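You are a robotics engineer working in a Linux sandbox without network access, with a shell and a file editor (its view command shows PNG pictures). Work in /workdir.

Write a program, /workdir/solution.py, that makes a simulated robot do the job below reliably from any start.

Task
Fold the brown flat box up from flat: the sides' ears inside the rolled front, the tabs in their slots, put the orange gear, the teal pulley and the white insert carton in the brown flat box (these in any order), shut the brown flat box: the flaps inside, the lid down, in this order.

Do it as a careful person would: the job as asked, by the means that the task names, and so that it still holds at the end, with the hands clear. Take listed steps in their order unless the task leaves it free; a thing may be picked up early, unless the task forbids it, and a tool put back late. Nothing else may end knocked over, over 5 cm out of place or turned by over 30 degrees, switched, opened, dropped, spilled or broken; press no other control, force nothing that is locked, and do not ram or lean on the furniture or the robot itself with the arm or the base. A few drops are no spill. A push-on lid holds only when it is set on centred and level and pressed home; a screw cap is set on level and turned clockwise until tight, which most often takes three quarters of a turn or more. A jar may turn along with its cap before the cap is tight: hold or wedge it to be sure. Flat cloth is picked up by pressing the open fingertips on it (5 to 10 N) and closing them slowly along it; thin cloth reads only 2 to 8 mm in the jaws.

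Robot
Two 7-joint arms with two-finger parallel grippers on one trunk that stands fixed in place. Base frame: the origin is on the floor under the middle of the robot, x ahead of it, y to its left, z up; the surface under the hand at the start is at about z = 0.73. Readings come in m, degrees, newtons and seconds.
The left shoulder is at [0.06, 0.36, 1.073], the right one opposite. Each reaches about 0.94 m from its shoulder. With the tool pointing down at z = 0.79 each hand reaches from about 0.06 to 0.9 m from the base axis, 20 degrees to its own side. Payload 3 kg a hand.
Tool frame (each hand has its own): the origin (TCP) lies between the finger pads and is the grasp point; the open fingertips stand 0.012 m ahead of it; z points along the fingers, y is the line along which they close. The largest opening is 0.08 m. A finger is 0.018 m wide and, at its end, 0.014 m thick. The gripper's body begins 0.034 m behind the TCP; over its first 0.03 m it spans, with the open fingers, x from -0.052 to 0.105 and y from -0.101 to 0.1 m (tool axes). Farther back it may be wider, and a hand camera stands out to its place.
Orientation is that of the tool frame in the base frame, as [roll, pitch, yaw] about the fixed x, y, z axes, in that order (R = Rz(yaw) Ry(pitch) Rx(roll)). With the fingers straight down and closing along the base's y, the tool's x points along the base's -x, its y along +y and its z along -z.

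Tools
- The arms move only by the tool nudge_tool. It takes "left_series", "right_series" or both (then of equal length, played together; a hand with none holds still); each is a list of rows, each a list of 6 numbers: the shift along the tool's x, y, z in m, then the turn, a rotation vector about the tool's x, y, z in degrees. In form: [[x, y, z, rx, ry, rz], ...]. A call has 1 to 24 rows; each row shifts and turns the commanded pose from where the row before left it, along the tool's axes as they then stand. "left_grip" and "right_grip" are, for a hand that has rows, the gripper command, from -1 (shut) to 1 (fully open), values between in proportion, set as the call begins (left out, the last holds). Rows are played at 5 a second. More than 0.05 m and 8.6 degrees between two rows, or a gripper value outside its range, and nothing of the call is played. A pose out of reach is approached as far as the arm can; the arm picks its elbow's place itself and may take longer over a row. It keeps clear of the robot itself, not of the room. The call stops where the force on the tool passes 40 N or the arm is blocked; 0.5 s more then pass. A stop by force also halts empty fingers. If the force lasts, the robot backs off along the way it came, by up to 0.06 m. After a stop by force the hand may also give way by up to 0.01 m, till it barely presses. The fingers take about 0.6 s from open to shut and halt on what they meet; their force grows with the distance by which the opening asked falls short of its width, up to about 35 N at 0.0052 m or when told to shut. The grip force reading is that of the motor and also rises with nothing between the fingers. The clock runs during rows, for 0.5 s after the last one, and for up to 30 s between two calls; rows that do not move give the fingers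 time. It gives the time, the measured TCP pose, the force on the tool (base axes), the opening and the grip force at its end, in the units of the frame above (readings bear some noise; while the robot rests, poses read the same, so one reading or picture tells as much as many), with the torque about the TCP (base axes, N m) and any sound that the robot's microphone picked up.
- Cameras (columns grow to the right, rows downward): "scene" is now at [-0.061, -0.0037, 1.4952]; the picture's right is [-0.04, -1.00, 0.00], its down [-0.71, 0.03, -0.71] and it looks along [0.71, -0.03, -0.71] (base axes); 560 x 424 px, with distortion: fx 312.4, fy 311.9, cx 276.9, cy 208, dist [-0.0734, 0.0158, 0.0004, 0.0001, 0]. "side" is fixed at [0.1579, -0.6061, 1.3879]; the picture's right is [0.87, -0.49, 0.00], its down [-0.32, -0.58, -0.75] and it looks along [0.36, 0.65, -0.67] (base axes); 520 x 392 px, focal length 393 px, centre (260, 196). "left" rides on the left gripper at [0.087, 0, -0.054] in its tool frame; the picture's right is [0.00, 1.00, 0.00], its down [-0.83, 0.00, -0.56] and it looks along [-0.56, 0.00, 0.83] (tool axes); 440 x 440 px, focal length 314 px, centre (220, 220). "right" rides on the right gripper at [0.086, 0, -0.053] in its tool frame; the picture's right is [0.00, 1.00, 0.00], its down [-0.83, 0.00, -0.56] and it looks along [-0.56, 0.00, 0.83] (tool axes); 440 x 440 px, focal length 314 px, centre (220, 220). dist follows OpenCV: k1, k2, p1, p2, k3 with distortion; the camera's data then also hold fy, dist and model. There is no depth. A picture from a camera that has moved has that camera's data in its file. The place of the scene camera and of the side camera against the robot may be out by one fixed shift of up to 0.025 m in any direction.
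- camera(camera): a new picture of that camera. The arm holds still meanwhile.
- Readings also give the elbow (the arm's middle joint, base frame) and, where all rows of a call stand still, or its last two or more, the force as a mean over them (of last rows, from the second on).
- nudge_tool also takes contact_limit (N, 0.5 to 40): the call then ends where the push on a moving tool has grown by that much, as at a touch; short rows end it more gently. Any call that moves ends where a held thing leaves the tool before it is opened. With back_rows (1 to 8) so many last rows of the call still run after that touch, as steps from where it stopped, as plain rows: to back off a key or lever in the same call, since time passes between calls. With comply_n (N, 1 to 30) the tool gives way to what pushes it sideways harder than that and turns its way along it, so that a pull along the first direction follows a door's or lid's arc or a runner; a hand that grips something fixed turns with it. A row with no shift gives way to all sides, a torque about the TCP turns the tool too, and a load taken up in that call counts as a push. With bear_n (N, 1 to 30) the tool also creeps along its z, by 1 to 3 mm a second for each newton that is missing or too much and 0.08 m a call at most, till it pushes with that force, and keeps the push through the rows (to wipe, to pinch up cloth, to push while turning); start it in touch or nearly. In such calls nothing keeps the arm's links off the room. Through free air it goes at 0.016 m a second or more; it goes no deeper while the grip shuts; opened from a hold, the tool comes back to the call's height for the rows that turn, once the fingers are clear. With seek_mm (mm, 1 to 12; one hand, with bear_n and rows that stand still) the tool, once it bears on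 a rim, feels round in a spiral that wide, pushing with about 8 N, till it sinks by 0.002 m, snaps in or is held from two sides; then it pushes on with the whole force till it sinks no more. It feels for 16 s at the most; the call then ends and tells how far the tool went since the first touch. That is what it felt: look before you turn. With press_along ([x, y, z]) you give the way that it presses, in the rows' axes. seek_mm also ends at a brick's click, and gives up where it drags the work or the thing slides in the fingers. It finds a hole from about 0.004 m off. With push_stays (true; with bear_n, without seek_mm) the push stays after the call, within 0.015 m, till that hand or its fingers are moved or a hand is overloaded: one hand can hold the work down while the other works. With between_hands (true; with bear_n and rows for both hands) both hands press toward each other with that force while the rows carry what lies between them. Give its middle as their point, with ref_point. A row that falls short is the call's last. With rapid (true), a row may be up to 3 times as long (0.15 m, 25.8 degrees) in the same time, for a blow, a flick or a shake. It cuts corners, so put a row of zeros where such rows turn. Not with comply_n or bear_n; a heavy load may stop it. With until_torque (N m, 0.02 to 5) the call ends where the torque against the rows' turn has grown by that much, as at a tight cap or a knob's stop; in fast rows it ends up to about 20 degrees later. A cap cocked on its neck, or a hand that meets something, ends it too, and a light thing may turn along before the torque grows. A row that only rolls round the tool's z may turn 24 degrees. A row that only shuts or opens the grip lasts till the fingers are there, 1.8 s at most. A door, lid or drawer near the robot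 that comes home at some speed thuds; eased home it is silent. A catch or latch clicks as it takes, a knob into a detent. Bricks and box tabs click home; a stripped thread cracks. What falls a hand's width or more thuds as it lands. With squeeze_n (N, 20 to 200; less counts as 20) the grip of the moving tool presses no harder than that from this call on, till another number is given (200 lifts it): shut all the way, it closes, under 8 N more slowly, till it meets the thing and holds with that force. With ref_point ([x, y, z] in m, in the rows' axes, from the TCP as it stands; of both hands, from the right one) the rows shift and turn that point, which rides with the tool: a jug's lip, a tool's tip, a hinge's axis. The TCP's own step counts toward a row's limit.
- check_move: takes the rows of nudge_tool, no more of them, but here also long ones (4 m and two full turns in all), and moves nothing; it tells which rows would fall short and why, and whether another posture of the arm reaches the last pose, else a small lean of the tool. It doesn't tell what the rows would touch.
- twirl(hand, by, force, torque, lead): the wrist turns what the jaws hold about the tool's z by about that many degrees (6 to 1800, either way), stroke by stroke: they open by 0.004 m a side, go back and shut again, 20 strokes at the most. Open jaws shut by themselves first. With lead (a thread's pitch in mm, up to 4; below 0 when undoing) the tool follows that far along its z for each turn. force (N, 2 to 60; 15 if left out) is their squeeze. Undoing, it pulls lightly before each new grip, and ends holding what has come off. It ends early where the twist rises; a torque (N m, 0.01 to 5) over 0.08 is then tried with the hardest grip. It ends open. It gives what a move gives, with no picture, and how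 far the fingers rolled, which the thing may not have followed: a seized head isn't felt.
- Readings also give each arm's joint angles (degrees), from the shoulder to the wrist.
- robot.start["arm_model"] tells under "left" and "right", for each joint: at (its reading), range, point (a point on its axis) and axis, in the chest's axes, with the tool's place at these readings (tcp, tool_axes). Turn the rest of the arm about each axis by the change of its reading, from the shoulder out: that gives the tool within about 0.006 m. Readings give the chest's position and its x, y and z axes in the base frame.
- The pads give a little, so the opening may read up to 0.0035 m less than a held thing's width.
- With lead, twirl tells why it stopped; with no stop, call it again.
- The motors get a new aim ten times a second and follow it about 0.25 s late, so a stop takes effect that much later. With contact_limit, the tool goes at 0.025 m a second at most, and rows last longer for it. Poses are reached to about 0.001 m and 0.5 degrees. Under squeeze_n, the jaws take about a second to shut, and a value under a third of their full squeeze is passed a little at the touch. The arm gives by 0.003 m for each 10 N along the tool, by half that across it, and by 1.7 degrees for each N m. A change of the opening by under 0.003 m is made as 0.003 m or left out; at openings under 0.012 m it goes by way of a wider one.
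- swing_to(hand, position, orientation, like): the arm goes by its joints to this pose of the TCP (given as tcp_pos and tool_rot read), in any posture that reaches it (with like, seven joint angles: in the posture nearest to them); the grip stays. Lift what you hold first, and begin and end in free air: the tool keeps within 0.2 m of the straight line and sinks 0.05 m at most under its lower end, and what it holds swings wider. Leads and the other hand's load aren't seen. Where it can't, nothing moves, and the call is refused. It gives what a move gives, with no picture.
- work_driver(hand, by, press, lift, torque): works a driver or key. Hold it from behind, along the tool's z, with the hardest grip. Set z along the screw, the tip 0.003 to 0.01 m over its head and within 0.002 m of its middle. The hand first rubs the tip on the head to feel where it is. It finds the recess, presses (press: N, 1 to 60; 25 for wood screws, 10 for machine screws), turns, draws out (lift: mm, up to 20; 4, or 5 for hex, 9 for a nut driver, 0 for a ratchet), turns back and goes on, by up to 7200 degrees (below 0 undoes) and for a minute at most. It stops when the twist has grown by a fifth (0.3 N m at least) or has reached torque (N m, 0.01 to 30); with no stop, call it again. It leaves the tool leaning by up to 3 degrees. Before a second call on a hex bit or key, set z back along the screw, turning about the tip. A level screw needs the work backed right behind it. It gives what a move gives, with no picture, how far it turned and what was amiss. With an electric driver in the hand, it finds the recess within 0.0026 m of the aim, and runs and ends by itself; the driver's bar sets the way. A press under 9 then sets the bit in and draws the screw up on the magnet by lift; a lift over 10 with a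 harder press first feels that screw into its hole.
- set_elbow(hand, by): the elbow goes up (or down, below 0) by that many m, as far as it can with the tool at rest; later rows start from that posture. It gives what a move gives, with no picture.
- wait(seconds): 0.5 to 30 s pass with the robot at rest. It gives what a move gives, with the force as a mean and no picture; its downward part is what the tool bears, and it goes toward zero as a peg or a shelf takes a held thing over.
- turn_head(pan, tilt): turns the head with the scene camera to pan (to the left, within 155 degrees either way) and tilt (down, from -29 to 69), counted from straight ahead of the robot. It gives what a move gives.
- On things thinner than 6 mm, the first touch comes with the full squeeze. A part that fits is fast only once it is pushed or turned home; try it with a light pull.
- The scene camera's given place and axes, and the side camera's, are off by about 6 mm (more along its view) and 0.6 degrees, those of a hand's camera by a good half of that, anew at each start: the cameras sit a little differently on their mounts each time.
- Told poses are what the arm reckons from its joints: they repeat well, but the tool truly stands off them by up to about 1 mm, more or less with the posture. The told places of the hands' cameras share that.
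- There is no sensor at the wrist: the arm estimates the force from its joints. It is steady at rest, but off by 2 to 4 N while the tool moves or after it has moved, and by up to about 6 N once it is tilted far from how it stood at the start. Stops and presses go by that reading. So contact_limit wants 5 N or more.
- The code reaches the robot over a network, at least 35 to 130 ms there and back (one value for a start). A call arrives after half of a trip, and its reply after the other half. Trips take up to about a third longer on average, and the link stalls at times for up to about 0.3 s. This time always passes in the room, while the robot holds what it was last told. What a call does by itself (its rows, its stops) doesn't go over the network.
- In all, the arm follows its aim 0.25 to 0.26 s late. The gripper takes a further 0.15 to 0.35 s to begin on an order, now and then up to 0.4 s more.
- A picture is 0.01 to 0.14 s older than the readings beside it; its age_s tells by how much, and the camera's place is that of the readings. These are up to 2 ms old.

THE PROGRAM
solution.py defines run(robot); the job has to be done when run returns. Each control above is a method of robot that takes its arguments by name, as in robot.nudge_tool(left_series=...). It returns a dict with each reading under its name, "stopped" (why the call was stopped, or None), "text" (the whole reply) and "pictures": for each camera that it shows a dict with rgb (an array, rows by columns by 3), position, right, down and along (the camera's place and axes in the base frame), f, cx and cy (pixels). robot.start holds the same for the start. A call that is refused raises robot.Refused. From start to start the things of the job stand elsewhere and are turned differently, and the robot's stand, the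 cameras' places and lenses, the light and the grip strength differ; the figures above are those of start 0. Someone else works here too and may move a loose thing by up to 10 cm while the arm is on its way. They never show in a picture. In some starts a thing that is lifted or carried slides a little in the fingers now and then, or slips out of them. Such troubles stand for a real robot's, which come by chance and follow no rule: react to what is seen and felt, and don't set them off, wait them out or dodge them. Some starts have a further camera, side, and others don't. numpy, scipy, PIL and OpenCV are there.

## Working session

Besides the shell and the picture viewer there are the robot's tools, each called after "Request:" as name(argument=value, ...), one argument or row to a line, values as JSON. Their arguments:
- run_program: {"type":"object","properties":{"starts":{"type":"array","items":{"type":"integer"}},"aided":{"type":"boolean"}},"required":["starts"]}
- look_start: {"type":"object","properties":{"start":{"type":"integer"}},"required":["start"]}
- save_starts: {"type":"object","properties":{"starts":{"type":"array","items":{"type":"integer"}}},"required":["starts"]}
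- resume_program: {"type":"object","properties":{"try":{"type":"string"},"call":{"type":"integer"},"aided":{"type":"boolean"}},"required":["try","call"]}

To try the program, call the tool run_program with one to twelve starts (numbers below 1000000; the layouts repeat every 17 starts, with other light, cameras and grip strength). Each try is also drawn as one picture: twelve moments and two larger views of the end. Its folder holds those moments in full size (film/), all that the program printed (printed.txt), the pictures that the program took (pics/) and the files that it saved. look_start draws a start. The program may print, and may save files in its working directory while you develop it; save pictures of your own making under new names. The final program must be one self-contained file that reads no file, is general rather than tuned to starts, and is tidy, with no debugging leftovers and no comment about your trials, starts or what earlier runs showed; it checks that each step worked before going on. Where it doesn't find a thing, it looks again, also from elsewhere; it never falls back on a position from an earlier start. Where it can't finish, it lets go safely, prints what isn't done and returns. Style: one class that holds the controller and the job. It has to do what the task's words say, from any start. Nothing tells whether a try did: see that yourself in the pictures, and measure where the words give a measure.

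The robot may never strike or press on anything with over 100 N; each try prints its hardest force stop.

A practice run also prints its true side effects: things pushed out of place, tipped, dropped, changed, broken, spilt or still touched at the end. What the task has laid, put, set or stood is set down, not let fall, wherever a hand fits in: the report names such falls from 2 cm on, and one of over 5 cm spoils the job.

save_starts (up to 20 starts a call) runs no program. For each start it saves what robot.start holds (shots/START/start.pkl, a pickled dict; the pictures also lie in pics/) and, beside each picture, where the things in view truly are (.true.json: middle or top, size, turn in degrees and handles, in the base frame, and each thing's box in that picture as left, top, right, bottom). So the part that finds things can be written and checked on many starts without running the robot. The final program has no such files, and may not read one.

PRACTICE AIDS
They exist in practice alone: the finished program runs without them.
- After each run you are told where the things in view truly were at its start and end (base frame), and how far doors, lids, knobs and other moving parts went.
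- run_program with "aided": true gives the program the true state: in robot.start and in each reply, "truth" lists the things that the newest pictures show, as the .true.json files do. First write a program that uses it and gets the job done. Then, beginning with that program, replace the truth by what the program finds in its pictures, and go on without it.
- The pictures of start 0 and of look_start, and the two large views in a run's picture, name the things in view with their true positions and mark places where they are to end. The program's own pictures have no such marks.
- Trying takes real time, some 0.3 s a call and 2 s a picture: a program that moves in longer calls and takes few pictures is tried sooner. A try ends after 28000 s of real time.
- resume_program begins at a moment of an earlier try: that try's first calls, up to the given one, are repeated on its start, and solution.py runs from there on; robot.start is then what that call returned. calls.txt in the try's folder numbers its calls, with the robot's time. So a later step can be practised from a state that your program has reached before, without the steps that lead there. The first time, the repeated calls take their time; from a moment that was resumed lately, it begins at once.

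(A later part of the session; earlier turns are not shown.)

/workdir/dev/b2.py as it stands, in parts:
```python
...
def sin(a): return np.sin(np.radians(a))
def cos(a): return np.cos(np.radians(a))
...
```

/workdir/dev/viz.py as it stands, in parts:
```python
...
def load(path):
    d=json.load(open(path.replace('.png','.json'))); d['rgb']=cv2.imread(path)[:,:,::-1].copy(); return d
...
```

```bash
cd /workdir; for f in s1 roll1 t1 wing1 flap1 shut1; do echo "=== $f"; cat dev/$f.py; done
```

```text
=== s1
class Job(Dev):
    def lift(b, h, hinge, out, length, yaw, tops=(40, 50)):
        out = np.array(out, float); hinge = np.array(hinge, float)
        R = ori(yaw, *(2.5 * out)); off = 40 * out
        def p(d, z): return b.P((*(hinge + out * d), z), R, off)
        def d(): return (b.at(h, off)[:2] - hinge) @ out
        b.over(h, (*(hinge + out * (length + 7)), 9), R, off, gap=80)
        z0 = b.touch(h, hinge + out * (length + 7), R, off)
        o = L if h == R_ else R_
        for k, top in enumerate(tops):
            b.go(h, p(length - 2.5, z0), step=0.003)
            e = d() - length; f = b.F(h); hinge = hinge + out * e
            if k == 0: b.press(o, -7 * out)
            r = length - 5.5
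            b.go(h, p(r, z0), step=0.001); f = b.F(h)
            b.go(h, *[p(r * cos(a), z0 + r * sin(a)) for a in np.linspace(0, top, 25)[1:]]); log(' lift', top, '%.1f %.1f' % (z0, e), f, b.at(h, off), b.F(h), b.F(o), b.ang())
            b.go(h, p(length + 9, r * sin(top)), p(length + 9, z0 + 3), step=0.01, free=True); log(' released', b.ang())
    def side(b, sg, h=R_, V=-72, top=145):
        R = ori(90, 2.5 * sg, 0); off = (40 * sg, 0)
        b.over(h, (146 * sg, V, 4), R, off, gap=80)
        def push(a):
            if a <= 90: return b.P((sg * (86.5 + 50.5 * cos(a) + 1.5 * sin(a) - 1), V, max(4, 1.5 + 50.5 * sin(a) - 1.5 * cos(a) - 10)), R, off)
            return b.P((sg * (86.5 + 41 * cos(a) + 1.5 * sin(a) - 1), V, 1.5 + 41 * sin(a) - 1.5 * cos(a)), R, off)
        b.go(h, *[push(a) for a in range(15, top + 1, 10)]); log(' push', b.at(h, off), b.F(h), b.ang())
        b.wait(8)
        b.go(h, *[push(a) for a in range(top - 5, 59, -10)], free=True); log('side done', b.ang('scene'))
    def ear(b, h, su, sv, top=148):
        yaw0 = {(L, 1): -90, (L, -1): 90, (R_, 1): 90, (R_, -1): -90}[h, su] + (0 if h == L else 0)
        def p(a, r=40, z=30): return b.P((su * (87.5 - r * sin(a)), sv * (83.2 + r * cos(a)), z), ori(yaw0 + su * sv * a))
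        b.over(h, (su * 95, sv * 123, 30), ori(yaw0), gap=50)
        b.go(h, p(0)); b.jaws(h, 0, squeeze_n=20); log(' grip', b.at(h), b.F(h), b.last[h + '_grip_width'], b.last[h + '_grip_force'], b.ang())
        b.go(h, *[p(a) for a in np.linspace(0, top, 20)[1:]]); log(' ear', b.at(h), b.F(h), b.ang())
        b.wait(7)
        b.go(h, *[p(a) for a in np.linspace(top, 86, 9)[1:]])
        b.jaws(h, 24); b.up(h); log('ear done', b.ang('scene'))
    def roll(b, h=L):
        R = ori(0)
        def p(pad, z, gap): return b.P((0, pad + gap / 2, z), R)     # pad: the inner finger's pad
        g = 56
        b.over(h, (0, 204 + 14 + g / 2, 8), R, gap=g)
        for v, z in ((188, 8), (178, 26), (160, 50), (125, 72), (90, 75), (55, 73), (37, 66), (35, 56), (35, 42)):
            b.go(h, p(v + 14, z, g), step=0.01); log(' roll', v, z, b.at(h), b.F(h), b.ang())
        for phi in (25, 45, 60, 72, 82, 90):
            pad, z = 80.1 - 36 * cos(phi) - 1.5 * sin(phi), 52.7 - 36 * sin(phi) + 1.5 * cos(phi)
            g = 89 - pad if phi < 90 else 7
            b.go(h, p(pad, z, g), gap=g, step=0.004); log(' pinch', phi, b.at(h), b.F(h), b.last[h + '_grip_width'], b.last[h + '_grip_force'], b.ang(), [k + str(b.last[k]) for k in b.last if 'sound' in k or 'hear' in k])
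        log(b.last['text'])
    def main(b):
        b.park(R_)
        b.hold(L, (0, 20), ori(-90, 0, 25))
        b.lift(R_, (-86.5, -38), (-1, 0), 50.5, 90, (32, 60))
        b.lift(R_, (86.5, -38), (1, 0), 50.5, 90, (32, 60))
        b.over(R_, (100, -150, 80), ori(90))
        b.hold(L, (0, 172), ori(-90, 0, 15))
        b.frame()
        b.side(1, V=20); b.side(-1, V=20)
        b.frame()
        b.ear(R_, 1, -1); b.ear(R_, -1, -1)
        b.hold(R_, (0, -185), ori(90, 0, -15))
        b.frame()
        b.ear(L, 1, 1); b.ear(L, -1, 1)
        b.frame(); b.lift(L, (0, 141), (0, 1), 53.5, 0, (32, 60))
        b.frame(); b.roll()
        log('end', b.ang('scene', 'left', 'right', 'side'))
=== roll1
class Job(Dev):
    def main(b, h=L):
        def p(pad, z, gap, lean=0): return b.P((0, pad, z), ori(0, 0, lean), (0, -gap / 2))     # pad: the inner finger's pad
        def st(*t): log(*t, b.at(h, (0, -g / 2)), b.F(h), '%.1f %.0f' % (b.last[h + '_grip_width'] * 1000, b.last[h + '_grip_force']), b.ang()[:90], [k + str(b.last[k]) for k in b.last if 'sound' in k or 'hear' in k])
        g = 52
        b.over(h, (0, 204 + 14 + g / 2, 8), ori(0), gap=g)
        b.go(h, p(202, 8, g), p(192, 26, g), p(174, 50, g), p(139, 72, g, 10), p(104, 76, g, 15), step=0.008); st('a')
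        for v, z in ((70, 74), (55, 70), (42, 63), (47, 63), (50, 63), (50, 57), (50.5, 51), (51.5, 45), (53, 40)):
            b.go(h, p(v, z, g, 15), step=0.004); st('roll', v, z)
        for phi, lean in ((35, 12), (50, 8), (62, 4), (72, 0), (82, 0), (90, 0)):
            pad, z = 80.1 - 33 * cos(phi) - 1.5 * sin(phi), 54 - 33 * sin(phi) + 1.5 * cos(phi)
            g = 90 - pad if phi < 90 else 7
            b.go(h, p(pad, z, g, lean), gap=g, step=0.003); st(' pinch', phi)
        log(b.last['text'][:600])
        log('end', b.ang('scene', 'left', 'right', 'side'))
=== t1
class Job(Dev):
    def main(b, h=L):
        def st(*t): log(*t, b.at(h), b.F(h), '%.1f %.0f' % (b.last[h + '_grip_width'] * 1000, b.last[h + '_grip_force']), b.ang()[:90], [k + str(b.last[k]) for k in b.last if k[:4] not in ('left','righ','ches','stop','text','time','trut','pict','head')])
        b.jaws(h, 14); st('14')
        for z in (16, 12, 9, 6, 3, 0):
            b.go(h, b.P((0, 82, z), ori(0)), step=0.002); st('down', z)
        b.jaws(h, 0, squeeze_n=20); st('20')
        b.jaws(h, 0, squeeze_n=200); st('35')
        b.jaws(h, 16); st('open')
        b.go(h, b.P((0, 82, 14), ori(0)), step=0.004); st('up')
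        b.jaws(h, 30); st('open')
        log('end', b.ang('scene', 'left', 'right', 'side'))
=== wing1
class Job(Dev):
    def lift(b, h, hinge, out, length, yaw, tops=(32, 60), gap=80):
        out = np.array(out, float); hinge = np.array(hinge, float)
        R = ori(yaw, *(2.5 * 80 / gap * out)); off = gap / 2 * out
        def p(d, z): return b.P((*(hinge + out * d), z), R, off)
        def d(): return (b.at(h, off)[:2] - hinge) @ out
        b.over(h, (*(hinge + out * (length + 7)), 9), R, off, gap=gap)
        z0 = b.touch(h, hinge + out * (length + 7), R, off)
        o = L if h == R_ else R_
        for k, top in enumerate(tops):
            b.go(h, p(length - 2.5, z0), step=0.003)
            e = d() - length; f = b.F(h); hinge = hinge + out * e
            if k == 0: b.press(o, -7 * out)
            r = length - 5.5
            b.go(h, p(r, z0), step=0.001); f = b.F(h)
            b.go(h, *[p(r * cos(a), z0 + r * sin(a)) for a in np.linspace(0, top, 25)[1:]]); log(' lift', top, '%.1f %.1f' % (z0, e), f, b.at(h, off), b.F(h), b.F(o), b.ang())
            b.go(h, p(length + 9, r * sin(top)), p(length + 9, z0 + 3), step=0.01, free=True); log(' released', b.ang())
    def fold(b, h, hinge, out, length, yaw, top, gap=80, lv=0):
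        out = np.array(out, float); hinge = np.array(hinge, float)
        R = ori(yaw, 2.5 * out[0], 2.5 * out[1] + lv); off = gap / 2 * out
        def p(d, z): return b.P((*(hinge + out * d), z), R, off)
        b.go(h, p(length + 9, 5))
        def push(a):
            if a <= 90: return p(length * cos(a) + 1.5 * sin(a) - 1, max(4, 1.5 + length * sin(a) - 1.5 * cos(a) - 10))
            r = length - 9
            return p(r * cos(a) + 1.5 * sin(a) - 1, 1.5 + r * sin(a) - 1.5 * cos(a))
        b.go(h, *[push(a) for a in np.linspace(15, top, 20)]); log(' push', b.at(h, off), b.F(h), b.ang())
        b.wait(8)
        b.go(h, *[push(a) for a in np.linspace(top - 5, 70, 9)], free=True); b.up(h); log('fold done', b.ang('scene'))
    def main(b):
        b.up(L); b.up(R_); b.park(R_); b.frame()
        b.hold(L, (0, -155), ori(-90, 0, 25), gap=60)
        for sg in (-1, 1):
            b.frame()
            b.lift(R_, (82 * sg, -215), (sg, 0), 40, 90)
            b.fold(R_, (82 * sg, -240), (sg, 0), 40, 90, 158, lv=-10)
        b.over(R_, (0, -330, 80), ori(0))
        b.hold(L, (0, -185), ori(-90, 0, 25), gap=60); b.frame()
        b.lift(R_, (0, -300.8), (0, -1), 42, 0, gap=60)
        b.fold(R_, (0, -300.8), (0, -1), 42, 0, 158, gap=60)
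        log('end', b.ang('scene', 'left', 'right', 'side'))
=== flap1
class Job(Dev):
    def st(b, h, *t): log(*t, b.at(h), b.F(h), b.F(L), b.ang('scene').replace('FW=90 ','').replace('IW=97 ', '').replace('WT=82 ', ''), b.last.get('heard', ''))
    def flap(b, h=R_, top=100):
        R = ori(90, 0, -10); off = (0, 8.8); length = 42
        def p(d, z): return b.P((0, -300.8 - d, z), R, off)
        b.over(h, (0, -352, 8), R, off, gap=50)
        def push(a):
            if a <= 90: return p(length * cos(a) + 1.5 * sin(a) - 1, max(7, 1.5 + length * sin(a) - 1.5 * cos(a) - 10))
            r = length - 9
            return p(r * cos(a) + 1.5 * sin(a) - 1, 1.5 + r * sin(a) - 1.5 * cos(a))
        b.go(h, *[push(a) for a in np.linspace(15, top, 14)]); b.st(h, 'push')
        b.wait(8)
        b.go(h, *[push(a) for a in np.linspace(top - 5, 35, 7)], free=True); b.up(h); log('fold done', b.ang('scene'))
    def raise_lid(b, h=R_, top=80):
        def p(T, r=20):
            f = 65 - 0.15 * T; bw = 0.7 * T
            return b.P((0, -86.5 - 51.3 * cos(bw) - 163 * cos(T) - r * cos(T + f), 1.5 + 51.3 * sin(bw) + 163 * sin(T) + r * sin(T + f)), ori(0, 0, T + f - 90))
        b.go(h, p(0, 80), gap=30); b.go(h, p(0))
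        b.jaws(h, 0, squeeze_n=20); b.st(h, 'grip', b.last[h + '_grip_width'])
        b.go(h, *[p(a) for a in np.linspace(0, top, 20)[1:]]); b.st(h, 'raise')
        b.wait(6)
        b.go(h, *[p(a) for a in np.linspace(top, 40, 8)[1:]]); b.st(h, 'back')
        b.jaws(h, 30); b.go(h, p(40, 70)); b.st(h, 'raised')
    def main(b):
        b.up(R_); b.frame()
        b.flap()
        b.over(R_, (0, -330, 80), ori(0))
        b.frame()
        R = ori(-90, 0, 40)
        b.over(L, (0, 80, 68), R, gap=60, z=120); b.f0 = b.F(L)
        b.go(L, b.P((0, 84, 51), R, (0, 8.8)), step=0.003); b.press(L, (0, 0), 18); b.st(L, 'hold')
        b.raise_lid()
        log('RESUME', b.n)
        b.shut()
    def shut(b, h=R_):
        def p(T, s=None):
            bw = min(90, 0.73 * T)
            if s is None: s = np.interp(T, (30, 110, 125, 142), (145, 138, 120, 77))
            lean = np.interp(T, (156, 186), (-38, -8))
            n = 1.5 + 14.2 * max(0, sin(180 - T + lean))
            v = -86.5 - 51.3 * cos(bw) - s * cos(T) - n * sin(T); z = 1.5 + 51.3 * sin(bw) + s * sin(T) - n * cos(T)
            return b.P((0, v, z), ori(0, 0, lean), (0, 40))
        def q(v, z): return b.P((0, v, z), ori(-90, 0, 40), (0, -8.8))
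        def f(psi, phi, r=31): return q(-86.5 + 163 * cos(psi) + r * cos(psi - phi) - 1.5 * sin(psi - phi), 52.8 + 163 * sin(psi) + r * sin(psi - phi) + 1.5 * cos(psi - phi))
        b.go(h, b.P((0, -380, 170), ori(0, 0, -38), (0, 40)), b.P((0, -330, 100), ori(0, 0, -38), (0, 40)), p(30), gap=80); b.st(h, 'start')
        b.go(h, *[p(t) for t in np.linspace(30, 122, 20)[1:]]); b.st(h, 122)
        b.go(L, q(76, 75), q(135, 100), free=True)
        b.go(h, *[p(t) for t in np.linspace(122, 156, 14)[1:]]); b.st(h, 156)
        b.go(L, q(125, 135), f(24, 35))
        b.go(L, *[f(24, a) for a in (45, 55, 65, 75)], step=0.004); b.st(h, 'flap 75')
        b.go(L, *[f(24, a) for a in (85, 95, 104)], step=0.004); b.st(h, 'flap 104')
        for psi in (20, 17, 14, 11):
            r = min(31, (52.8 + 163 * sin(psi) - 68))
            b.both(f(psi, 104, r), p(180 - psi)); b.st(h, psi)
        b.go(L, q(90, 72), q(140, 120), free=True); b.st(h, 'left off')
        for T in (174, 180, 184):
            b.go(h, p(T), step=0.002); b.st(h, T)
        b.wait(8); b.st(h, 'held')
        b.up(h, 130); b.wait(3); b.st(h, 'free'); b.wait(30)
        log('end', b.ang('scene', 'left', 'right', 'side'))
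    def both(b, l, r, n=4):
        kw = {}
        for h, pose in ((L, l), (R_, r)):
            p, R = b.cmd[h]; v = Rot.from_matrix(R.T @ pose[1]).as_rotvec()
            kw[h + '_series'] = b.rows(b.cmd[h], [(p + (pose[0] - p) * k / n, R @ Rot.from_rotvec(v * k / n).as_matrix()) for k in range(1, n + 1)]); b.cmd[h] = pose
        b.call('nudge_tool', **kw)
        if b.last['stopped']: log('STOP', b.last['stopped'][:150]); raise Abort()
=== shut1
class Job(Dev):
    def st(b, h, *t): log(*t, b.at(h, (0, 40)), b.F(h), b.at(L, (0, -8.8)), b.F(L), b.ang('scene').replace('fbe=90 ', '').replace('nbe=90 ', '').replace('FW=90 ','').replace('IW=97 ', '').replace('WT=82 ', ''), b.last.get('heard', ''))
    def flap(b, h=R_, top=100):
        R = ori(90, 0, -10); off = (0, 8.8); length = 42
        def p(d, z): return b.P((0, -300.8 - d, z), R, off)
        b.over(h, (0, -352, 8), R, off, gap=50)
        def push(a):
            if a <= 90: return p(length * cos(a) + 1.5 * sin(a) - 1, max(7, 1.5 + length * sin(a) - 1.5 * cos(a) - 10))
            r = length - 9
            return p(r * cos(a) + 1.5 * sin(a) - 1, 1.5 + r * sin(a) - 1.5 * cos(a))
        b.go(h, *[push(a) for a in np.linspace(15, top, 14)]); b.st(h, 'push')
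        b.wait(8)
        b.go(h, *[push(a) for a in np.linspace(top - 5, 35, 7)], free=True); b.up(h); log('fold done', b.ang('scene'))
    def raise_lid(b, h=R_, top=80):
        def p(T, r=20):
            f = 65 - 0.15 * T; bw = 0.7 * T
            return b.P((0, -86.5 - 51.3 * cos(bw) - 163 * cos(T) - r * cos(T + f), 1.5 + 51.3 * sin(bw) + 163 * sin(T) + r * sin(T + f)), ori(0, 0, T + f - 90))
        b.go(h, p(0, 80), gap=30); b.go(h, p(0))
        b.jaws(h, 0, squeeze_n=20); b.st(h, 'grip', b.last[h + '_grip_width'])
        b.go(h, *[p(a) for a in np.linspace(0, top, 20)[1:]]); b.st(h, 'raise')
        b.wait(6)
        b.go(h, *[p(a) for a in np.linspace(top, 40, 8)[1:]]); b.st(h, 'back')
        b.jaws(h, 30); b.go(h, p(40, 70)); b.st(h, 'raised')
    def main(b): b.shut()
    def shut(b, h=R_):
        def p(T, s=None):
            bw = min(90, 0.73 * T)
            if s is None: s = np.interp(T, (30, 110, 125, 142), (145, 138, 120, 77))
            lean = np.interp(T, (156, 186), (-38, -8))
            n = 1.5 + 14.2 * max(0, sin(180 - T + lean))
            v = -86.5 - 51.3 * cos(bw) - s * cos(T) - n * sin(T); z = 1.5 + 51.3 * sin(bw) + s * sin(T) - n * cos(T)
            return b.P((0, v, z), ori(0, 0, lean), (0, 40))
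        def q(v, z): return b.P((0, v, z), ori(-90, 0, 40), (0, -8.8))
        def f(psi, phi, r=25): return q(-86.5 + 163 * cos(psi) + r * cos(psi - phi) - 1.5 * sin(psi - phi), 52.8 + 163 * sin(psi) + r * sin(psi - phi) + 1.5 * cos(psi - phi))
        def sweep(T, s=None, roll=0):
            bw = min(90, 0.75 * T)
            if s is None: s = np.interp(T, (15, 35, 110, 136), (156, 143, 138, 100))
            lean = np.interp(T, (15, 30, 70), (-45, -56, -40))
            n = 1.5 + 8.8 * abs(sin(180 - T + lean))
            v = -86.5 - 51.3 * cos(bw) - s * cos(T) - n * sin(T); z = 1.5 + 51.3 * sin(bw) + s * sin(T) - n * cos(T)
            return b.P((0, v, z), ori(90 - roll, 0, lean))
        RL = ori(-90, 0, 55)
        def pin(v, z): return b.P((0, v, z), RL, (0, 8.8))
        b.go(L, b.P((0, 84, 70), ori(-90, 0, 40), (0, 8.8)), step=0.004, free=True); b.go(L, pin(83, 62), free=True); b.f0 = b.F(L)
        b.go(L, pin(83, 51), step=0.003); b.press(L, (0, 0), 14); log('pin', b.at(L, (0, 8.8)), b.F(L), b.ang())
        b.go(h, b.P((0, -370, 200), ori(45, 0, -10)), b.P((0, -370, 110), ori(90, 0, -45)), b.P((0, -345, 50), ori(90, 0, -45)), sweep(15), gap=0); b.st(h, 'start')
        b.go(h, *[sweep(t) for t in np.linspace(15, 132, 24)[1:]]); b.st(h, 132)
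        b.go(h, sweep(138, 70), sweep(138, 70, 90), step=0.01); b.st(h, 'rolled')
        b.go(h, p(140, 80), gap=80, step=0.008); b.st(h, 140)
        b.go(h, *[p(t) for t in np.linspace(142, 148, 4)]); b.st(h, 148)
        b.both(pin(83, 60), p(150), 3); b.both(pin(140, 78), p(156), 4); b.st(h, 'released')
        b.go(L, q(135, 135), f(24, 35)); b.st(h, 'ready')
        b.go(L, *[f(24, a) for a in (45, 55, 65, 75)], step=0.004); b.st(h, 'flap 75')
        b.go(L, *[f(24, a) for a in (85, 95, 104)], step=0.004); b.st(h, 'flap 104')
        for psi in (20, 17, 14, 11):
            r = min(25, (52.8 + 163 * sin(psi) - 68))
            b.both(f(psi, 104, r), p(180 - psi)); b.st(h, psi)
        b.go(L, q(90, 72), q(140, 120), free=True); b.st(h, 'left off')
        for T in (174, 180, 184):
            b.go(h, p(T), step=0.002); b.st(h, T)
        b.wait(8); b.st(h, 'held')
        b.up(h, 130); b.wait(3); b.st(h, 'free'); b.wait(30)
        log('end', b.ang('scene', 'left', 'right', 'side'))
    def both(b, l, r, n=4):
        kw = {}
        for h, pose in ((L, l), (R_, r)):
            p, R = b.cmd[h]; v = Rot.from_matrix(R.T @ pose[1]).as_rotvec()
            kw[h + '_series'] = b.rows(b.cmd[h], [(p + (pose[0] - p) * k / n, R @ Rot.from_rotvec(v * k / n).as_matrix()) for k in range(1, n + 1)]); b.cmd[h] = pose
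        b.call('nudge_tool', **kw)
        if b.last['stopped']: log('STOP', b.last['stopped'][:150]); raise Abort()
```

```bash
cd /workdir; cat dev/viz.py; cat dev/last.sh; cat dev/geo.py; ls shots/0 shots/0/pics; cat shots/0/pics/000_scene.json; cat shots/0/pics/000_scene.true.json | head -c 5000; ls v | tail -30
```

```text
import numpy as np, cv2, json, glob
from scipy.spatial.transform import Rotation as Rot
def rz(a): return Rot.from_euler('z', a, degrees=True).as_matrix()
def load(path):
    d=json.load(open(path.replace('.png','.json'))); d['rgb']=cv2.imread(path)[:,:,::-1].copy(); return d
def project(c,P):
    d=P-np.array(c['position'])
    z=d@np.array(c['along']); x=d@np.array(c['right'])/z; y=d@np.array(c['down'])/z
    if 'dist' in c:
        k1,k2,p1,p2,k3=c['dist']; r=x*x+y*y; g=1+k1*r+k2*r*r+k3*r**3
        x,y=x*g+2*p1*x*y+p2*(r+2*x*x), y*g+p1*(r+2*y*y)+2*p2*x*y
    u=c['cx']+c['f']*x; v=c['cy']+c.get('fy',c['f'])*y
    return np.stack([np.where(z>0,u,-1e4),v],-1)
def ortho(c,org,yaw,ur,vr,res,z=0.733,grid=0.01):
    # picture: up=+u, left=+v
    us=np.arange(ur[1],ur[0],-res); vs=np.arange(vr[1],vr[0],-res)
    U,V=np.meshgrid(us,vs,indexing='ij')
    P=np.stack([U,V,0*U],-1)@rz(yaw).T+np.array([org[0],org[1],z])
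    m=project(c,P).astype(np.float32)-0.5
    im=cv2.remap(c['rgb'],m[...,0],m[...,1],cv2.INTER_CUBIC)[:,:,::-1].copy()
    if grid:
        for u in np.arange(np.ceil(ur[0]/grid)*grid,ur[1],grid):
            r=int(round((ur[1]-u)/res))
            if int(round(u/grid))%2==0: cv2.putText(im,'%d'%round(u*1000),(0,r+4),0,0.4,(0,255,255),1)
            for v in np.arange(np.ceil(vr[0]/grid)*grid,vr[1],grid):
                q=int(round((vr[1]-v)/res)); cv2.circle(im,(q,r),1 if int(round(u/grid))%5==0 and int(round(v/grid))%5==0 else 0,(255,0,0),-1)
        for v in np.arange(np.ceil(vr[0]/grid)*grid,vr[1],grid):
            if int(round(v/grid))%2==0: cv2.putText(im,'%d'%round(v*1000),(int((vr[1]-v)/res)-12,12),0,0.4,(0,255,255),1)
    return im
#!/bin/bash
d=$(ls -d /workdir/runs/* | tail -${1:-1}); for x in $d; do echo $x; cut -c1-220 $x/log.txt; done
import json,numpy as np,collections
acc=collections.defaultdict(list)
for s in range(17):
    T={}
    for c in ['scene','left','right','side']:
        d=json.load(open(f'shots/{s}/pics/000_{c}.true.json'))
        for x in d['things']: T[x['name'].replace('brown flat box ','')]=x
    c=np.array(T['brown flat box']['centre'])
    far=T.get('lid',T.get('back wall'))
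    d=c-np.array(far['centre'])
    if 'inner wall' in T: d=np.array(T['inner wall']['centre'])-np.array(far['centre'])
    v=d/np.linalg.norm(d); u=np.array([v[1],-v[0],0]); R=np.array([u,v,[0,0,1]])
    for n,x in T.items():
        if 'pivot' in x:
            acc[n].append(np.r_[R@(np.array(x['centre'])-c),R@(np.array(x['pivot'])-c),R@np.array(x['axis'])/1000, R@(np.array(x.get('handles',[c])[0])-c)])
    acc['inside'].append(np.r_[R@(np.array(T['inside']['top'])-c),np.zeros(9)])
np.set_printoptions(precision=1,suppress=True,linewidth=200)
for n,a in acc.items(): print('%-16s'%n,len(a),np.mean(a,0)*1000)
shots/0:
pics
start.pkl

shots/0/pics:
000_left.json
000_left.png
000_left.true.json
000_right.json
000_right.png
000_right.true.json
000_scene.json
000_scene.png
000_scene.true.json
000_side.json
000_side.png
000_side.true.json
{"position": [-0.061, -0.0037, 1.4952], "right": [-0.0355, -0.9994, 0.0], "down": [-0.7068, 0.0251, -0.707], "along": [0.7066, -0.0251, -0.7072], "f": 312.4, "cx": 276.9, "cy": 208.0, "fy": 311.9, "dist": [-0.0734, 0.0158, 0.0004, 0.0001, 0], "model": "radial", "age_s": 0.021}{"time_s": 0.0, "things": [{"name": "brown flat box", "centre": [0.545, -0.053, 0.731], "size": [0.173, 0.173, 0.003], "yaw": 163.0, "tilt": 0, "foot_top_z": [0.73, 0.733], "box": [248, 216, 315, 269]}, {"name": "orange gear", "centre": [0.502, 0.215, 0.741], "size": [0.047, 0.047, 0.022], "yaw": 60.0, "tilt": 0, "foot_top_z": [0.73, 0.752], "box": [187, 244, 204, 259]}, {"name": "brown flat box inside", "top": [0.544, -0.054, 0.733], "size": [0.146, 0.136], "yaw": 163.0}, {"name": "teal pulley", "centre": [0.651, 0.23, 0.74], "size": [0.042, 0.042, 0.02], "yaw": 124.0, "tilt": 0, "foot_top_z": [0.73, 0.75], "box": [190, 210, 203, 223]}, {"name": "white insert carton", "centre":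 [0.733, 0.132, 0.74], "size": [0.05, 0.036, 0.02], "yaw": -92.0, "tilt": 0, "foot_top_z": [0.73, 0.75], "box": [220, 193, 236, 204]}, {"name": "brown flat box left back ear", "centre": [0.618, -0.193, 0.731], "handles": [[0.602, -0.211, 0.731]], "moves": "turns", "axis": [-0.95, 0.3, 0.0], "pivot": [0.627, -0.166, 0.731], "now": 0.0, "shut_open": [90.0, 0.0], "box": [314, 215, 334, 229]}, {"name": "brown flat box back wall", "centre": [0.511, -0.16, 0.731], "moves": "turns", "axis": [-0.95, 0.3, 0.0], "pivot": [0.519, -0.135, 0.731], "now": -0.0, "shut_open": [90.0, 0.0], "box": [303, 226, 331, 273]}, {"name": "brown flat box left lid wing", "centre": [0.575, -0.295, 0.731], "handles": [[0.586, -0.311, 0.731]], "moves": "turns", "axis": [-0.3, -0.95, 0.0], "pivot": [0.557, -0.286, 0.731], "now": 0.0, "shut_open": [90.0, 0.0], "box": [332, 224, 379, 240]}, {"name": "brown flat box left side", "centre": [0.652, -0.086, 0.731], "moves": "turns", "axis": [-0.3, -0.95, 0.0], "pivot": [0.627, -0.079, 0.731], "now": 0.0, "shut_open": [90.0, 0.0], "box": [265, 205, 317, 226]}, {"name": "brown flat box right front ear", "centre": [0.471, 0.088, 0.731], "handles": [[0.482, 0.109, 0.731]], "moves": "turns", "axis": [0.95, -0.3, 0.0], "pivot": [0.462, 0.061, 0.731], "now": -0.0, "shut_open": [90.0, 0.0], "box": [225, 252, 248, 269]}, {"name": "brown flat box lid", "centre": [0.479, -0.262, 0.731], "moves": "turns", "axis": [-0.95, 0.3, 0.0], "pivot": [0.503, -0.184, 0.731], "now": -0.0, "shut_open": [90.0, 0.0], "box": [321, 230, 382, 286]}, {"name": "brown flat box inner wall", "centre": [0.595, 0.109, 0.731], "handles": [[0.601, 0.126, 0.731]], "moves": "turns", "axis": [0.95, -0.3, 0.0], "pivot": [0.588, 0.085, 0.731], "now": -0.0, "shut_open": [90.0, 0.0], "box": [215, 211, 248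, 251]}, {"name": "brown flat box wall top", "centre": [0.587, 0.082, 0.731], "moves": "turns", "axis": [0.95, -0.3, 0.0], "pivot": [0.586, 0.079, 0.731], "now": -0.0, "shut_open": [90.0, 0.0], "box": [230, 213, 249, 251]}, {"name": "brown flat box right back ear", "centre": [0.404, -0.126, 0.731], "handles": [[0.402, -0.148, 0.731]], "moves": "turns", "axis": [-0.95, 0.3, 0.0], "pivot": [0.412, -0.098, 0.731], "now": 0.0, "shut_open": [90.0, 0.0], "box": [299, 270, 322, 287]}, {"name": "brown flat box front wall", "centre": [0.578, 0.055, 0.731], "moves": "turns", "axis": [0.95, -0.3, 0.0], "pivot": [0.571, 0.03, 0.731], "now": -0.0, "shut_open": [90.0, 0.0], "box": [231, 212, 264, 256]}, {"name": "brown flat box right lid wing", "centre": [0.381, -0.234, 0.731], "handles": [[0.363, -0.241, 0.731]], "moves": "turns", "axis": [0.3, 0.95, 0.0], "pivot": [0.401, -0.237, 0.731], "now": 0.0, "shut_open": [90.0, 0.0], "box": [323, 272, 376, 296]}]}all_ortho.png
m.png
o.png
o2.png
scenes0.png
scenes1.png
scenes2.png
```

View /workdir/start0/pics/000_scene.png

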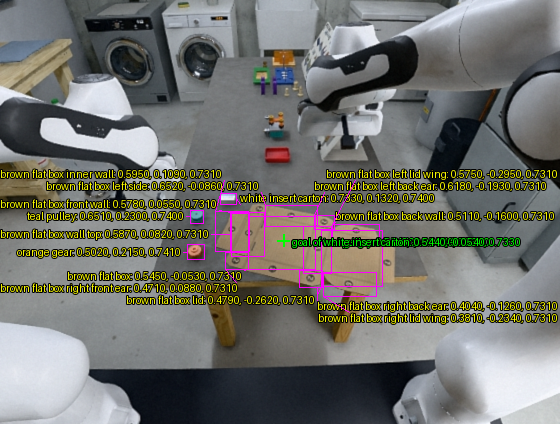

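View /workdir/v/all_ortho.png

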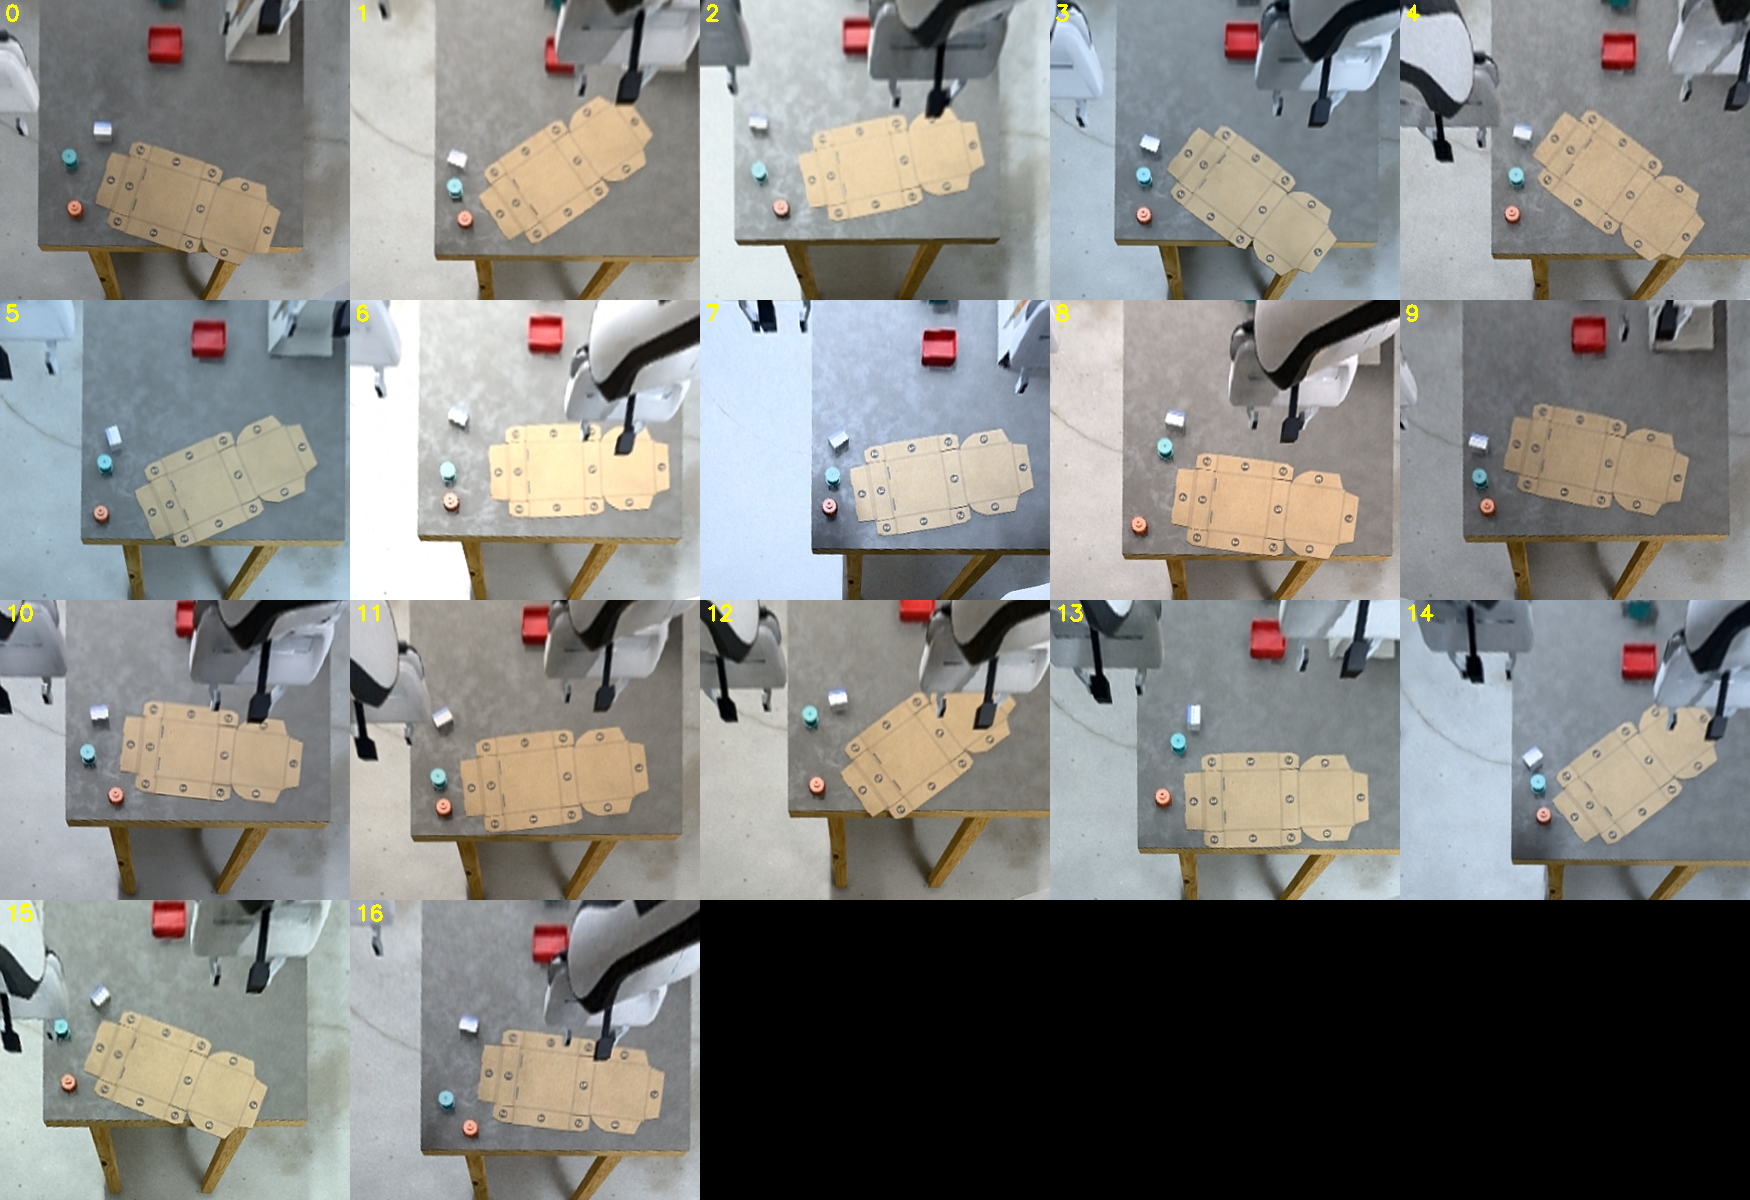

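```bash
cd /workdir; python3 - <<'E'
import pickle, json, numpy as np
np.set_printoptions(precision=3,suppress=True,linewidth=200)
d=pickle.load(open('shots/0/start.pkl','rb'))
print([k for k in d]); 
print(json.dumps(d['arm_model'])[:2500])
for s in range(17):
    d=pickle.load(open(f'shots/{s}/start.pkl','rb'))
    T={}
    for c in d['pictures']:
        for x in json.load(open(f'shots/{s}/pics/000_{c}.true.json'))['things']: T[x['name']]=x
    b=T['brown flat box']; c=np.array(b['centre'][:2]); a=np.radians(b['yaw']-180); R=np.array([[np.cos(a),-np.sin(a)],[np.sin(a),np.cos(a)]])
    print(s, list(d['pictures']), c, round((b['yaw'])%360-180), [ (n.split()[-1], (R.T@(np.array(T[n]['centre'][:2])-c)*1000).round().astype(int).tolist(), T[n]['centre'][:2]) for n in ('orange gear','teal pulley','white insert carton') if n in T], d['chest position'], d['head pan, tilt'])
E
```

```text
['stopped', 'text', 'time', 'left_tcp_pos', 'left_tool_rot', 'left_wrist_force', 'left_ft_torque', 'left_grip_width', 'left_grip_force', 'left_joint angles', 'left_elbow', 'right_tcp_pos', 'right_tool_rot', 'right_wrist_force', 'right_ft_torque', 'right_grip_width', 'right_grip_force', 'right_joint angles', 'right_elbow', 'chest position', 'chest axes', 'head pan, tilt', 'pictures', 'arm_model']
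{"left": {"at": [6.96, -20.04, 3.65, 150.09, 1.65, 49.9, 9.38], "range": [[-164.0, 164.0], [-99.0, 99.0], [-164.0, 164.0], [6.0, 174.0], [-164.0, 164.0], [-33.0, 179.0], [-209.0, 119.0]], "point": [[0.06, 0.36, 0.0], [0.06, 0.36, 0.0], [-0.0475, 0.3731, 0.2969], [0.0286, 0.3585, 0.3251], [0.3706, 0.2999, 0.1409], [0.3706, 0.2999, 0.1409], [0.4575, 0.2856, 0.034]], "axis": [[0.0, 0.0, -1.0], [0.1212, 0.9926, 0.0], [0.3402, -0.0415, -0.9394], [0.1804, 0.9834, 0.0218], [-0.755, 0.1242, 0.6438], [0.1622, 0.9868, -0.0002], [-0.0004, 0.0002, 1.0]], "slides": [false, false, false, false, false, false, false], "tcp": [0.4575, 0.2856, -0.066], "tool_axes": [[-1.0, -0.0008, -0.0004], [-0.0008, 1.0, -0.0002], [0.0004, -0.0002, -1.0]]}, "right": {"at": [12.59, 4.03, 5.2, 116.78, -0.43, 59.17, 17.96], "range": [[-164.0, 164.0], [-99.0, 99.0], [-164.0, 164.0], [6.0, 174.0], [-164.0, 164.0], [-33.0, 179.0], [-209.0, 119.0]], "point": [[0.06, -0.36, 0.0], [0.06, -0.36, 0.0], [0.0817, -0.3552, 0.3152], [0.16, -0.33, 0.3094], [0.5141, -0.2157, 0.1838], [0.5141, -0.2157, 0.1838], [0.5979, -0.1885, 0.0768]], "axis": [[0.0, 0.0, 1.0], [-0.218, 0.976, 0.0], [0.0685, 0.0153, 0.9975], [-0.3052, 0.9523, 0.0064], [0.8171, 0.2653, -0.5118], [-0.3089, 0.9511, -0.0001], [0.0008, 0.0002, -1.0]], "slides": [false, false, false, false, false, false, false], "tcp": [0.598, -0.1885, -0.0232], "tool_axes": [[-1.0, -0.0006, -0.0008], [-0.0006, 1.0, 0.0002], [0.0008, 0.0002, -1.0]]}}
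0 ['scene', 'right', 'left', 'side'] [ 0.545 -0.053] -17 [('gear', [-119, 244], [0.502, 0.215]), ('pulley', [19, 302], [0.651, 0.23]), ('carton', [126, 232], [0.733, 0.132])] [-0.0001, 0.0001, 1.0729] [-2.0, 45.0]
1 ['scene', 'right', 'left', 'side'] [ 0.62  -0.158] 35 [('gear', [41, 269], [0.499, 0.086]), ('pulley', [134, 241], [0.592, 0.116]), ('carton', [196, 187], [0.673, 0.108])] [0.0, 0.0, 1.0729] [0.1, 50.1]
2 ['scene', 'right', 'left', 'side'] [ 0.66  -0.072] 12 [('gear', [-68, 277], [0.536, 0.185]), ('pulley', [48, 317], [0.641, 0.248]), ('carton', [190, 287], [0.786, 0.248])] [-0.0001, 0.0001, 1.073] [1.6, 46.0]
3 ['scene', 'right', 'left', 'side'] [ 0.608 -0.079] -37 [('gear', [-235, 157], [0.515, 0.188]), ('pulley', [-143, 226], [0.63, 0.188]), ('carton', [-57, 269], [0.724, 0.17])] [-0.0, 0.0, 1.073] [-0.5, 47.9]
4 ['scene', 'right', 'left', 'side'] [ 0.642 -0.148] -37 [('gear', [-263, 130], [0.51, 0.114]), ('pulley', [-168, 186], [0.62, 0.102]), ('carton', [-55, 248], [0.747, 0.083])] [0.0002, 0.0001, 1.0731] [-6.2, 48.5]
5 ['scene', 'right', 'left', 'side'] [ 0.599 -0.142] 24 [('gear', [50, 315], [0.517, 0.166]), ('pulley', [182, 245], [0.665, 0.156]), ('carton', [243, 191], [0.743, 0.131])] [-0.0, -0.0002, 1.073] [-6.1, 49.4]
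6 ['scene', 'right', 'left', 'side'] [ 0.647 -0.183] 3 [('gear', [-89, 315], [0.542, 0.127]), ('pulley', [-2, 320], [0.628, 0.136]), ('carton', [157, 280], [0.789, 0.105])] [0.0, -0.0001, 1.073] [-7.2, 48.0]
7 ['scene', 'right', 'left', 'side'] [ 0.592 -0.191] 10 [('gear', [-27, 274], [0.518, 0.074]), ('pulley', [59, 250], [0.607, 0.065]), ('carton', [163, 214], [0.715, 0.048])] [-0.0001, -0.0, 1.0732] [-4.5, 48.0]
8 ['scene', 'right', 'left', 'side'] [ 0.546 -0.118] -7 [('gear', [-104, 284], [0.477, 0.177]), ('pulley', [125, 237], [0.699, 0.102]), ('carton', [209, 218], [0.78, 0.073])] [0.0002, -0.0001, 1.0727] [2.1, 48.5]
9 ['scene', 'right', 'left', 'side'] [ 0.688 -0.049] -12 [('gear', [-209, 213], [0.528, 0.203]), ('pulley', [-129, 253], [0.614, 0.225]), ('carton', [-28, 276], [0.718, 0.227])] [0.0, -0.0, 1.0732] [7.7, 46.4]
10 ['scene', 'right', 'left', 'side'] [ 0.707 -0.135] -6 [('gear', [-164, 196], [0.564, 0.077]), ('pulley', [-53, 290], [0.685, 0.159]), ('carton', [67, 269], [0.802, 0.125])] [0.0001, 0.0, 1.073] [-6.3, 47.1]
11 ['scene', 'right', 'left', 'side'] [ 0.605 -0.07 ] 6 [('gear', [-55, 255], [0.524, 0.178]), ('pulley', [29, 261], [0.607, 0.193]), ('carton', [196, 231], [0.776, 0.18])] [-0.0001, 0.0, 1.0729] [-0.3, 47.8]
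12 ['scene', 'right', 'left', 'side'] [ 0.658 -0.178] 36 [('gear', [83, 274], [0.564, 0.092]), ('pulley', [256, 172], [0.764, 0.111]), ('carton', [247, 79], [0.812, 0.031])] [0.0002, 0.0, 1.073] [-1.3, 45.4]
13 ['scene', 'right', 'left', 'side'] [ 0.539 -0.155] 2 [('gear', [8, 258], [0.538, 0.103]), ('pulley', [160, 208], [0.692, 0.058]), ('carton', [234, 160], [0.767, 0.013])] [0.0, 0.0, 1.0731] [-10.2, 48.3]
14 ['scene', 'right', 'left', 'side'] [ 0.632 -0.194] 38 [('gear', [54, 245], [0.524, 0.032]), ('pulley', [139, 200], [0.618, 0.049]), ('carton', [208, 166], [0.694, 0.065])] [0.0001, 0.0001, 1.073] [-13.2, 49.7]
15 ['scene', 'right', 'left', 'side'] [ 0.656 -0.003] -21 [('gear', [-140, 216], [0.603, 0.249]), ('pulley', [2, 293], [0.763, 0.27]), ('carton', [129, 218], [0.854, 0.154])] [0.0, -0.0001, 1.0732] [8.0, 45.9]
16 ['scene', 'right', 'left', 'side'] [ 0.603 -0.142] -7 [('gear', [-173, 202], [0.456, 0.08]), ('pulley', [-101, 282], [0.537, 0.15]), ('carton', [120, 242], [0.752, 0.084])] [-0.0003, 0.0, 1.073] [-3.6, 49.9]
```

```bash
cd /workdir; ls runs | tail -5; ls runs/027_start11/pics | head -20; ls runs/027_start11/pics | wc -l; head -c 900 runs/027_start11/calls.txt; echo; cat dev/mont.py; python3 dev/mont.py v/m.png shots/0/pics/000_right.png shots/6/pics/000_right.png shots/12/pics/000_right.png shots/5/pics/000_left.png shots/13/pics/000_left.png shots/15/pics/000_left.png; cat shots/6/pics/000_right.json; echo; cat shots/12/pics/000_right.json
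```

```text
039_start11
040_start11
041_start11
042_start11
043_start11
000_left.json
000_left.png
000_right.json
000_right.png
000_scene.json
000_scene.png
000_side.json
000_side.png
001_scene.json
001_scene.png
059_scene.json
059_scene.png
068_scene.json
068_scene.png
077_scene.json
077_scene.png
078_scene.json
078_scene.png
091_scene.json
091_scene.png
40
1 0.1 s camera
2 1.4 s nudge_tool
3 3.4 s nudge_tool
4 4.1 s nudge_tool
5 7.0 s nudge_tool
6 8.0 s nudge_tool
7 9.2 s nudge_tool
8 10.3 s nudge_tool
9 11.1 s nudge_tool
10 11.9 s nudge_tool
11 15.2 s nudge_tool
12 16.2 s nudge_tool
13 17.3 s nudge_tool
14 18.7 s nudge_tool
15 19.5 s nudge_tool
16 20.2 s nudge_tool
17 21.4 s nudge_tool
18 26.8 s nudge_tool
19 28.6 s nudge_tool
20 29.9 s nudge_tool
21 31.5 s nudge_tool
22 36.9 s nudge_tool
23 39.1 s nudge_tool
24 40.1 s nudge_tool
25 41.9 s nudge_tool
26 43.0 s nudge_tool
27 44.1 s nudge_tool
28 45.5 s nudge_tool
29 46.5 s nudge_tool
30 47.3 s nudge_tool
31 48.6 s nudge_tool
32 54.0 s nudge_tool
33 55.8 s nudge_tool
34 57.1 s nudge_tool
35 58.9 s nudge_tool
36 64.3 s nudge_tool
37 66.5 s nudge_tool
38 67.4 s nudge_tool
39 68.6 s nudge_tool
40 69.4 s nudge_tool
41 70.6 s nudge_tool
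42 72.0 s nudge_tool
43 73.0 s nudge_tool
44 74.0 s nudge_t
import sys,cv2,numpy as np,glob
out=sys.argv[1]; ims=[cv2.imread(f) for f in sys.argv[2:]]
H=max(i.shape[0] for i in ims); W=max(i.shape[1] for i in ims)
ims=[cv2.copyMakeBorder(i,0,H-i.shape[0],0,W-i.shape[1],0) for i in ims]
n=min(3,len(ims)) if len(ims)!=4 else 2
while len(ims)%n: ims.append(ims[0]*0)
cv2.imwrite(out,np.vstack([np.hstack(ims[i:i+n]) for i in range(0,len(ims),n)]))
{"position": [0.4073, -0.2412, 1.0334], "right": [0.0003, 1.0, 0.0008], "down": [0.8273, -0.0007, 0.5618], "along": [0.5618, 0.0005, -0.8273], "f": 314.0, "cx": 220.0, "cy": 220.0, "age_s": 0.029}
{"position": [0.4026, -0.2264, 1.0552], "right": [0.0007, 1.0, 0.0], "down": [0.8272, -0.0006, 0.5618], "along": [0.5618, -0.0003, -0.8272], "f": 314.0, "cx": 220.0, "cy": 220.0, "age_s": 0.108}
```

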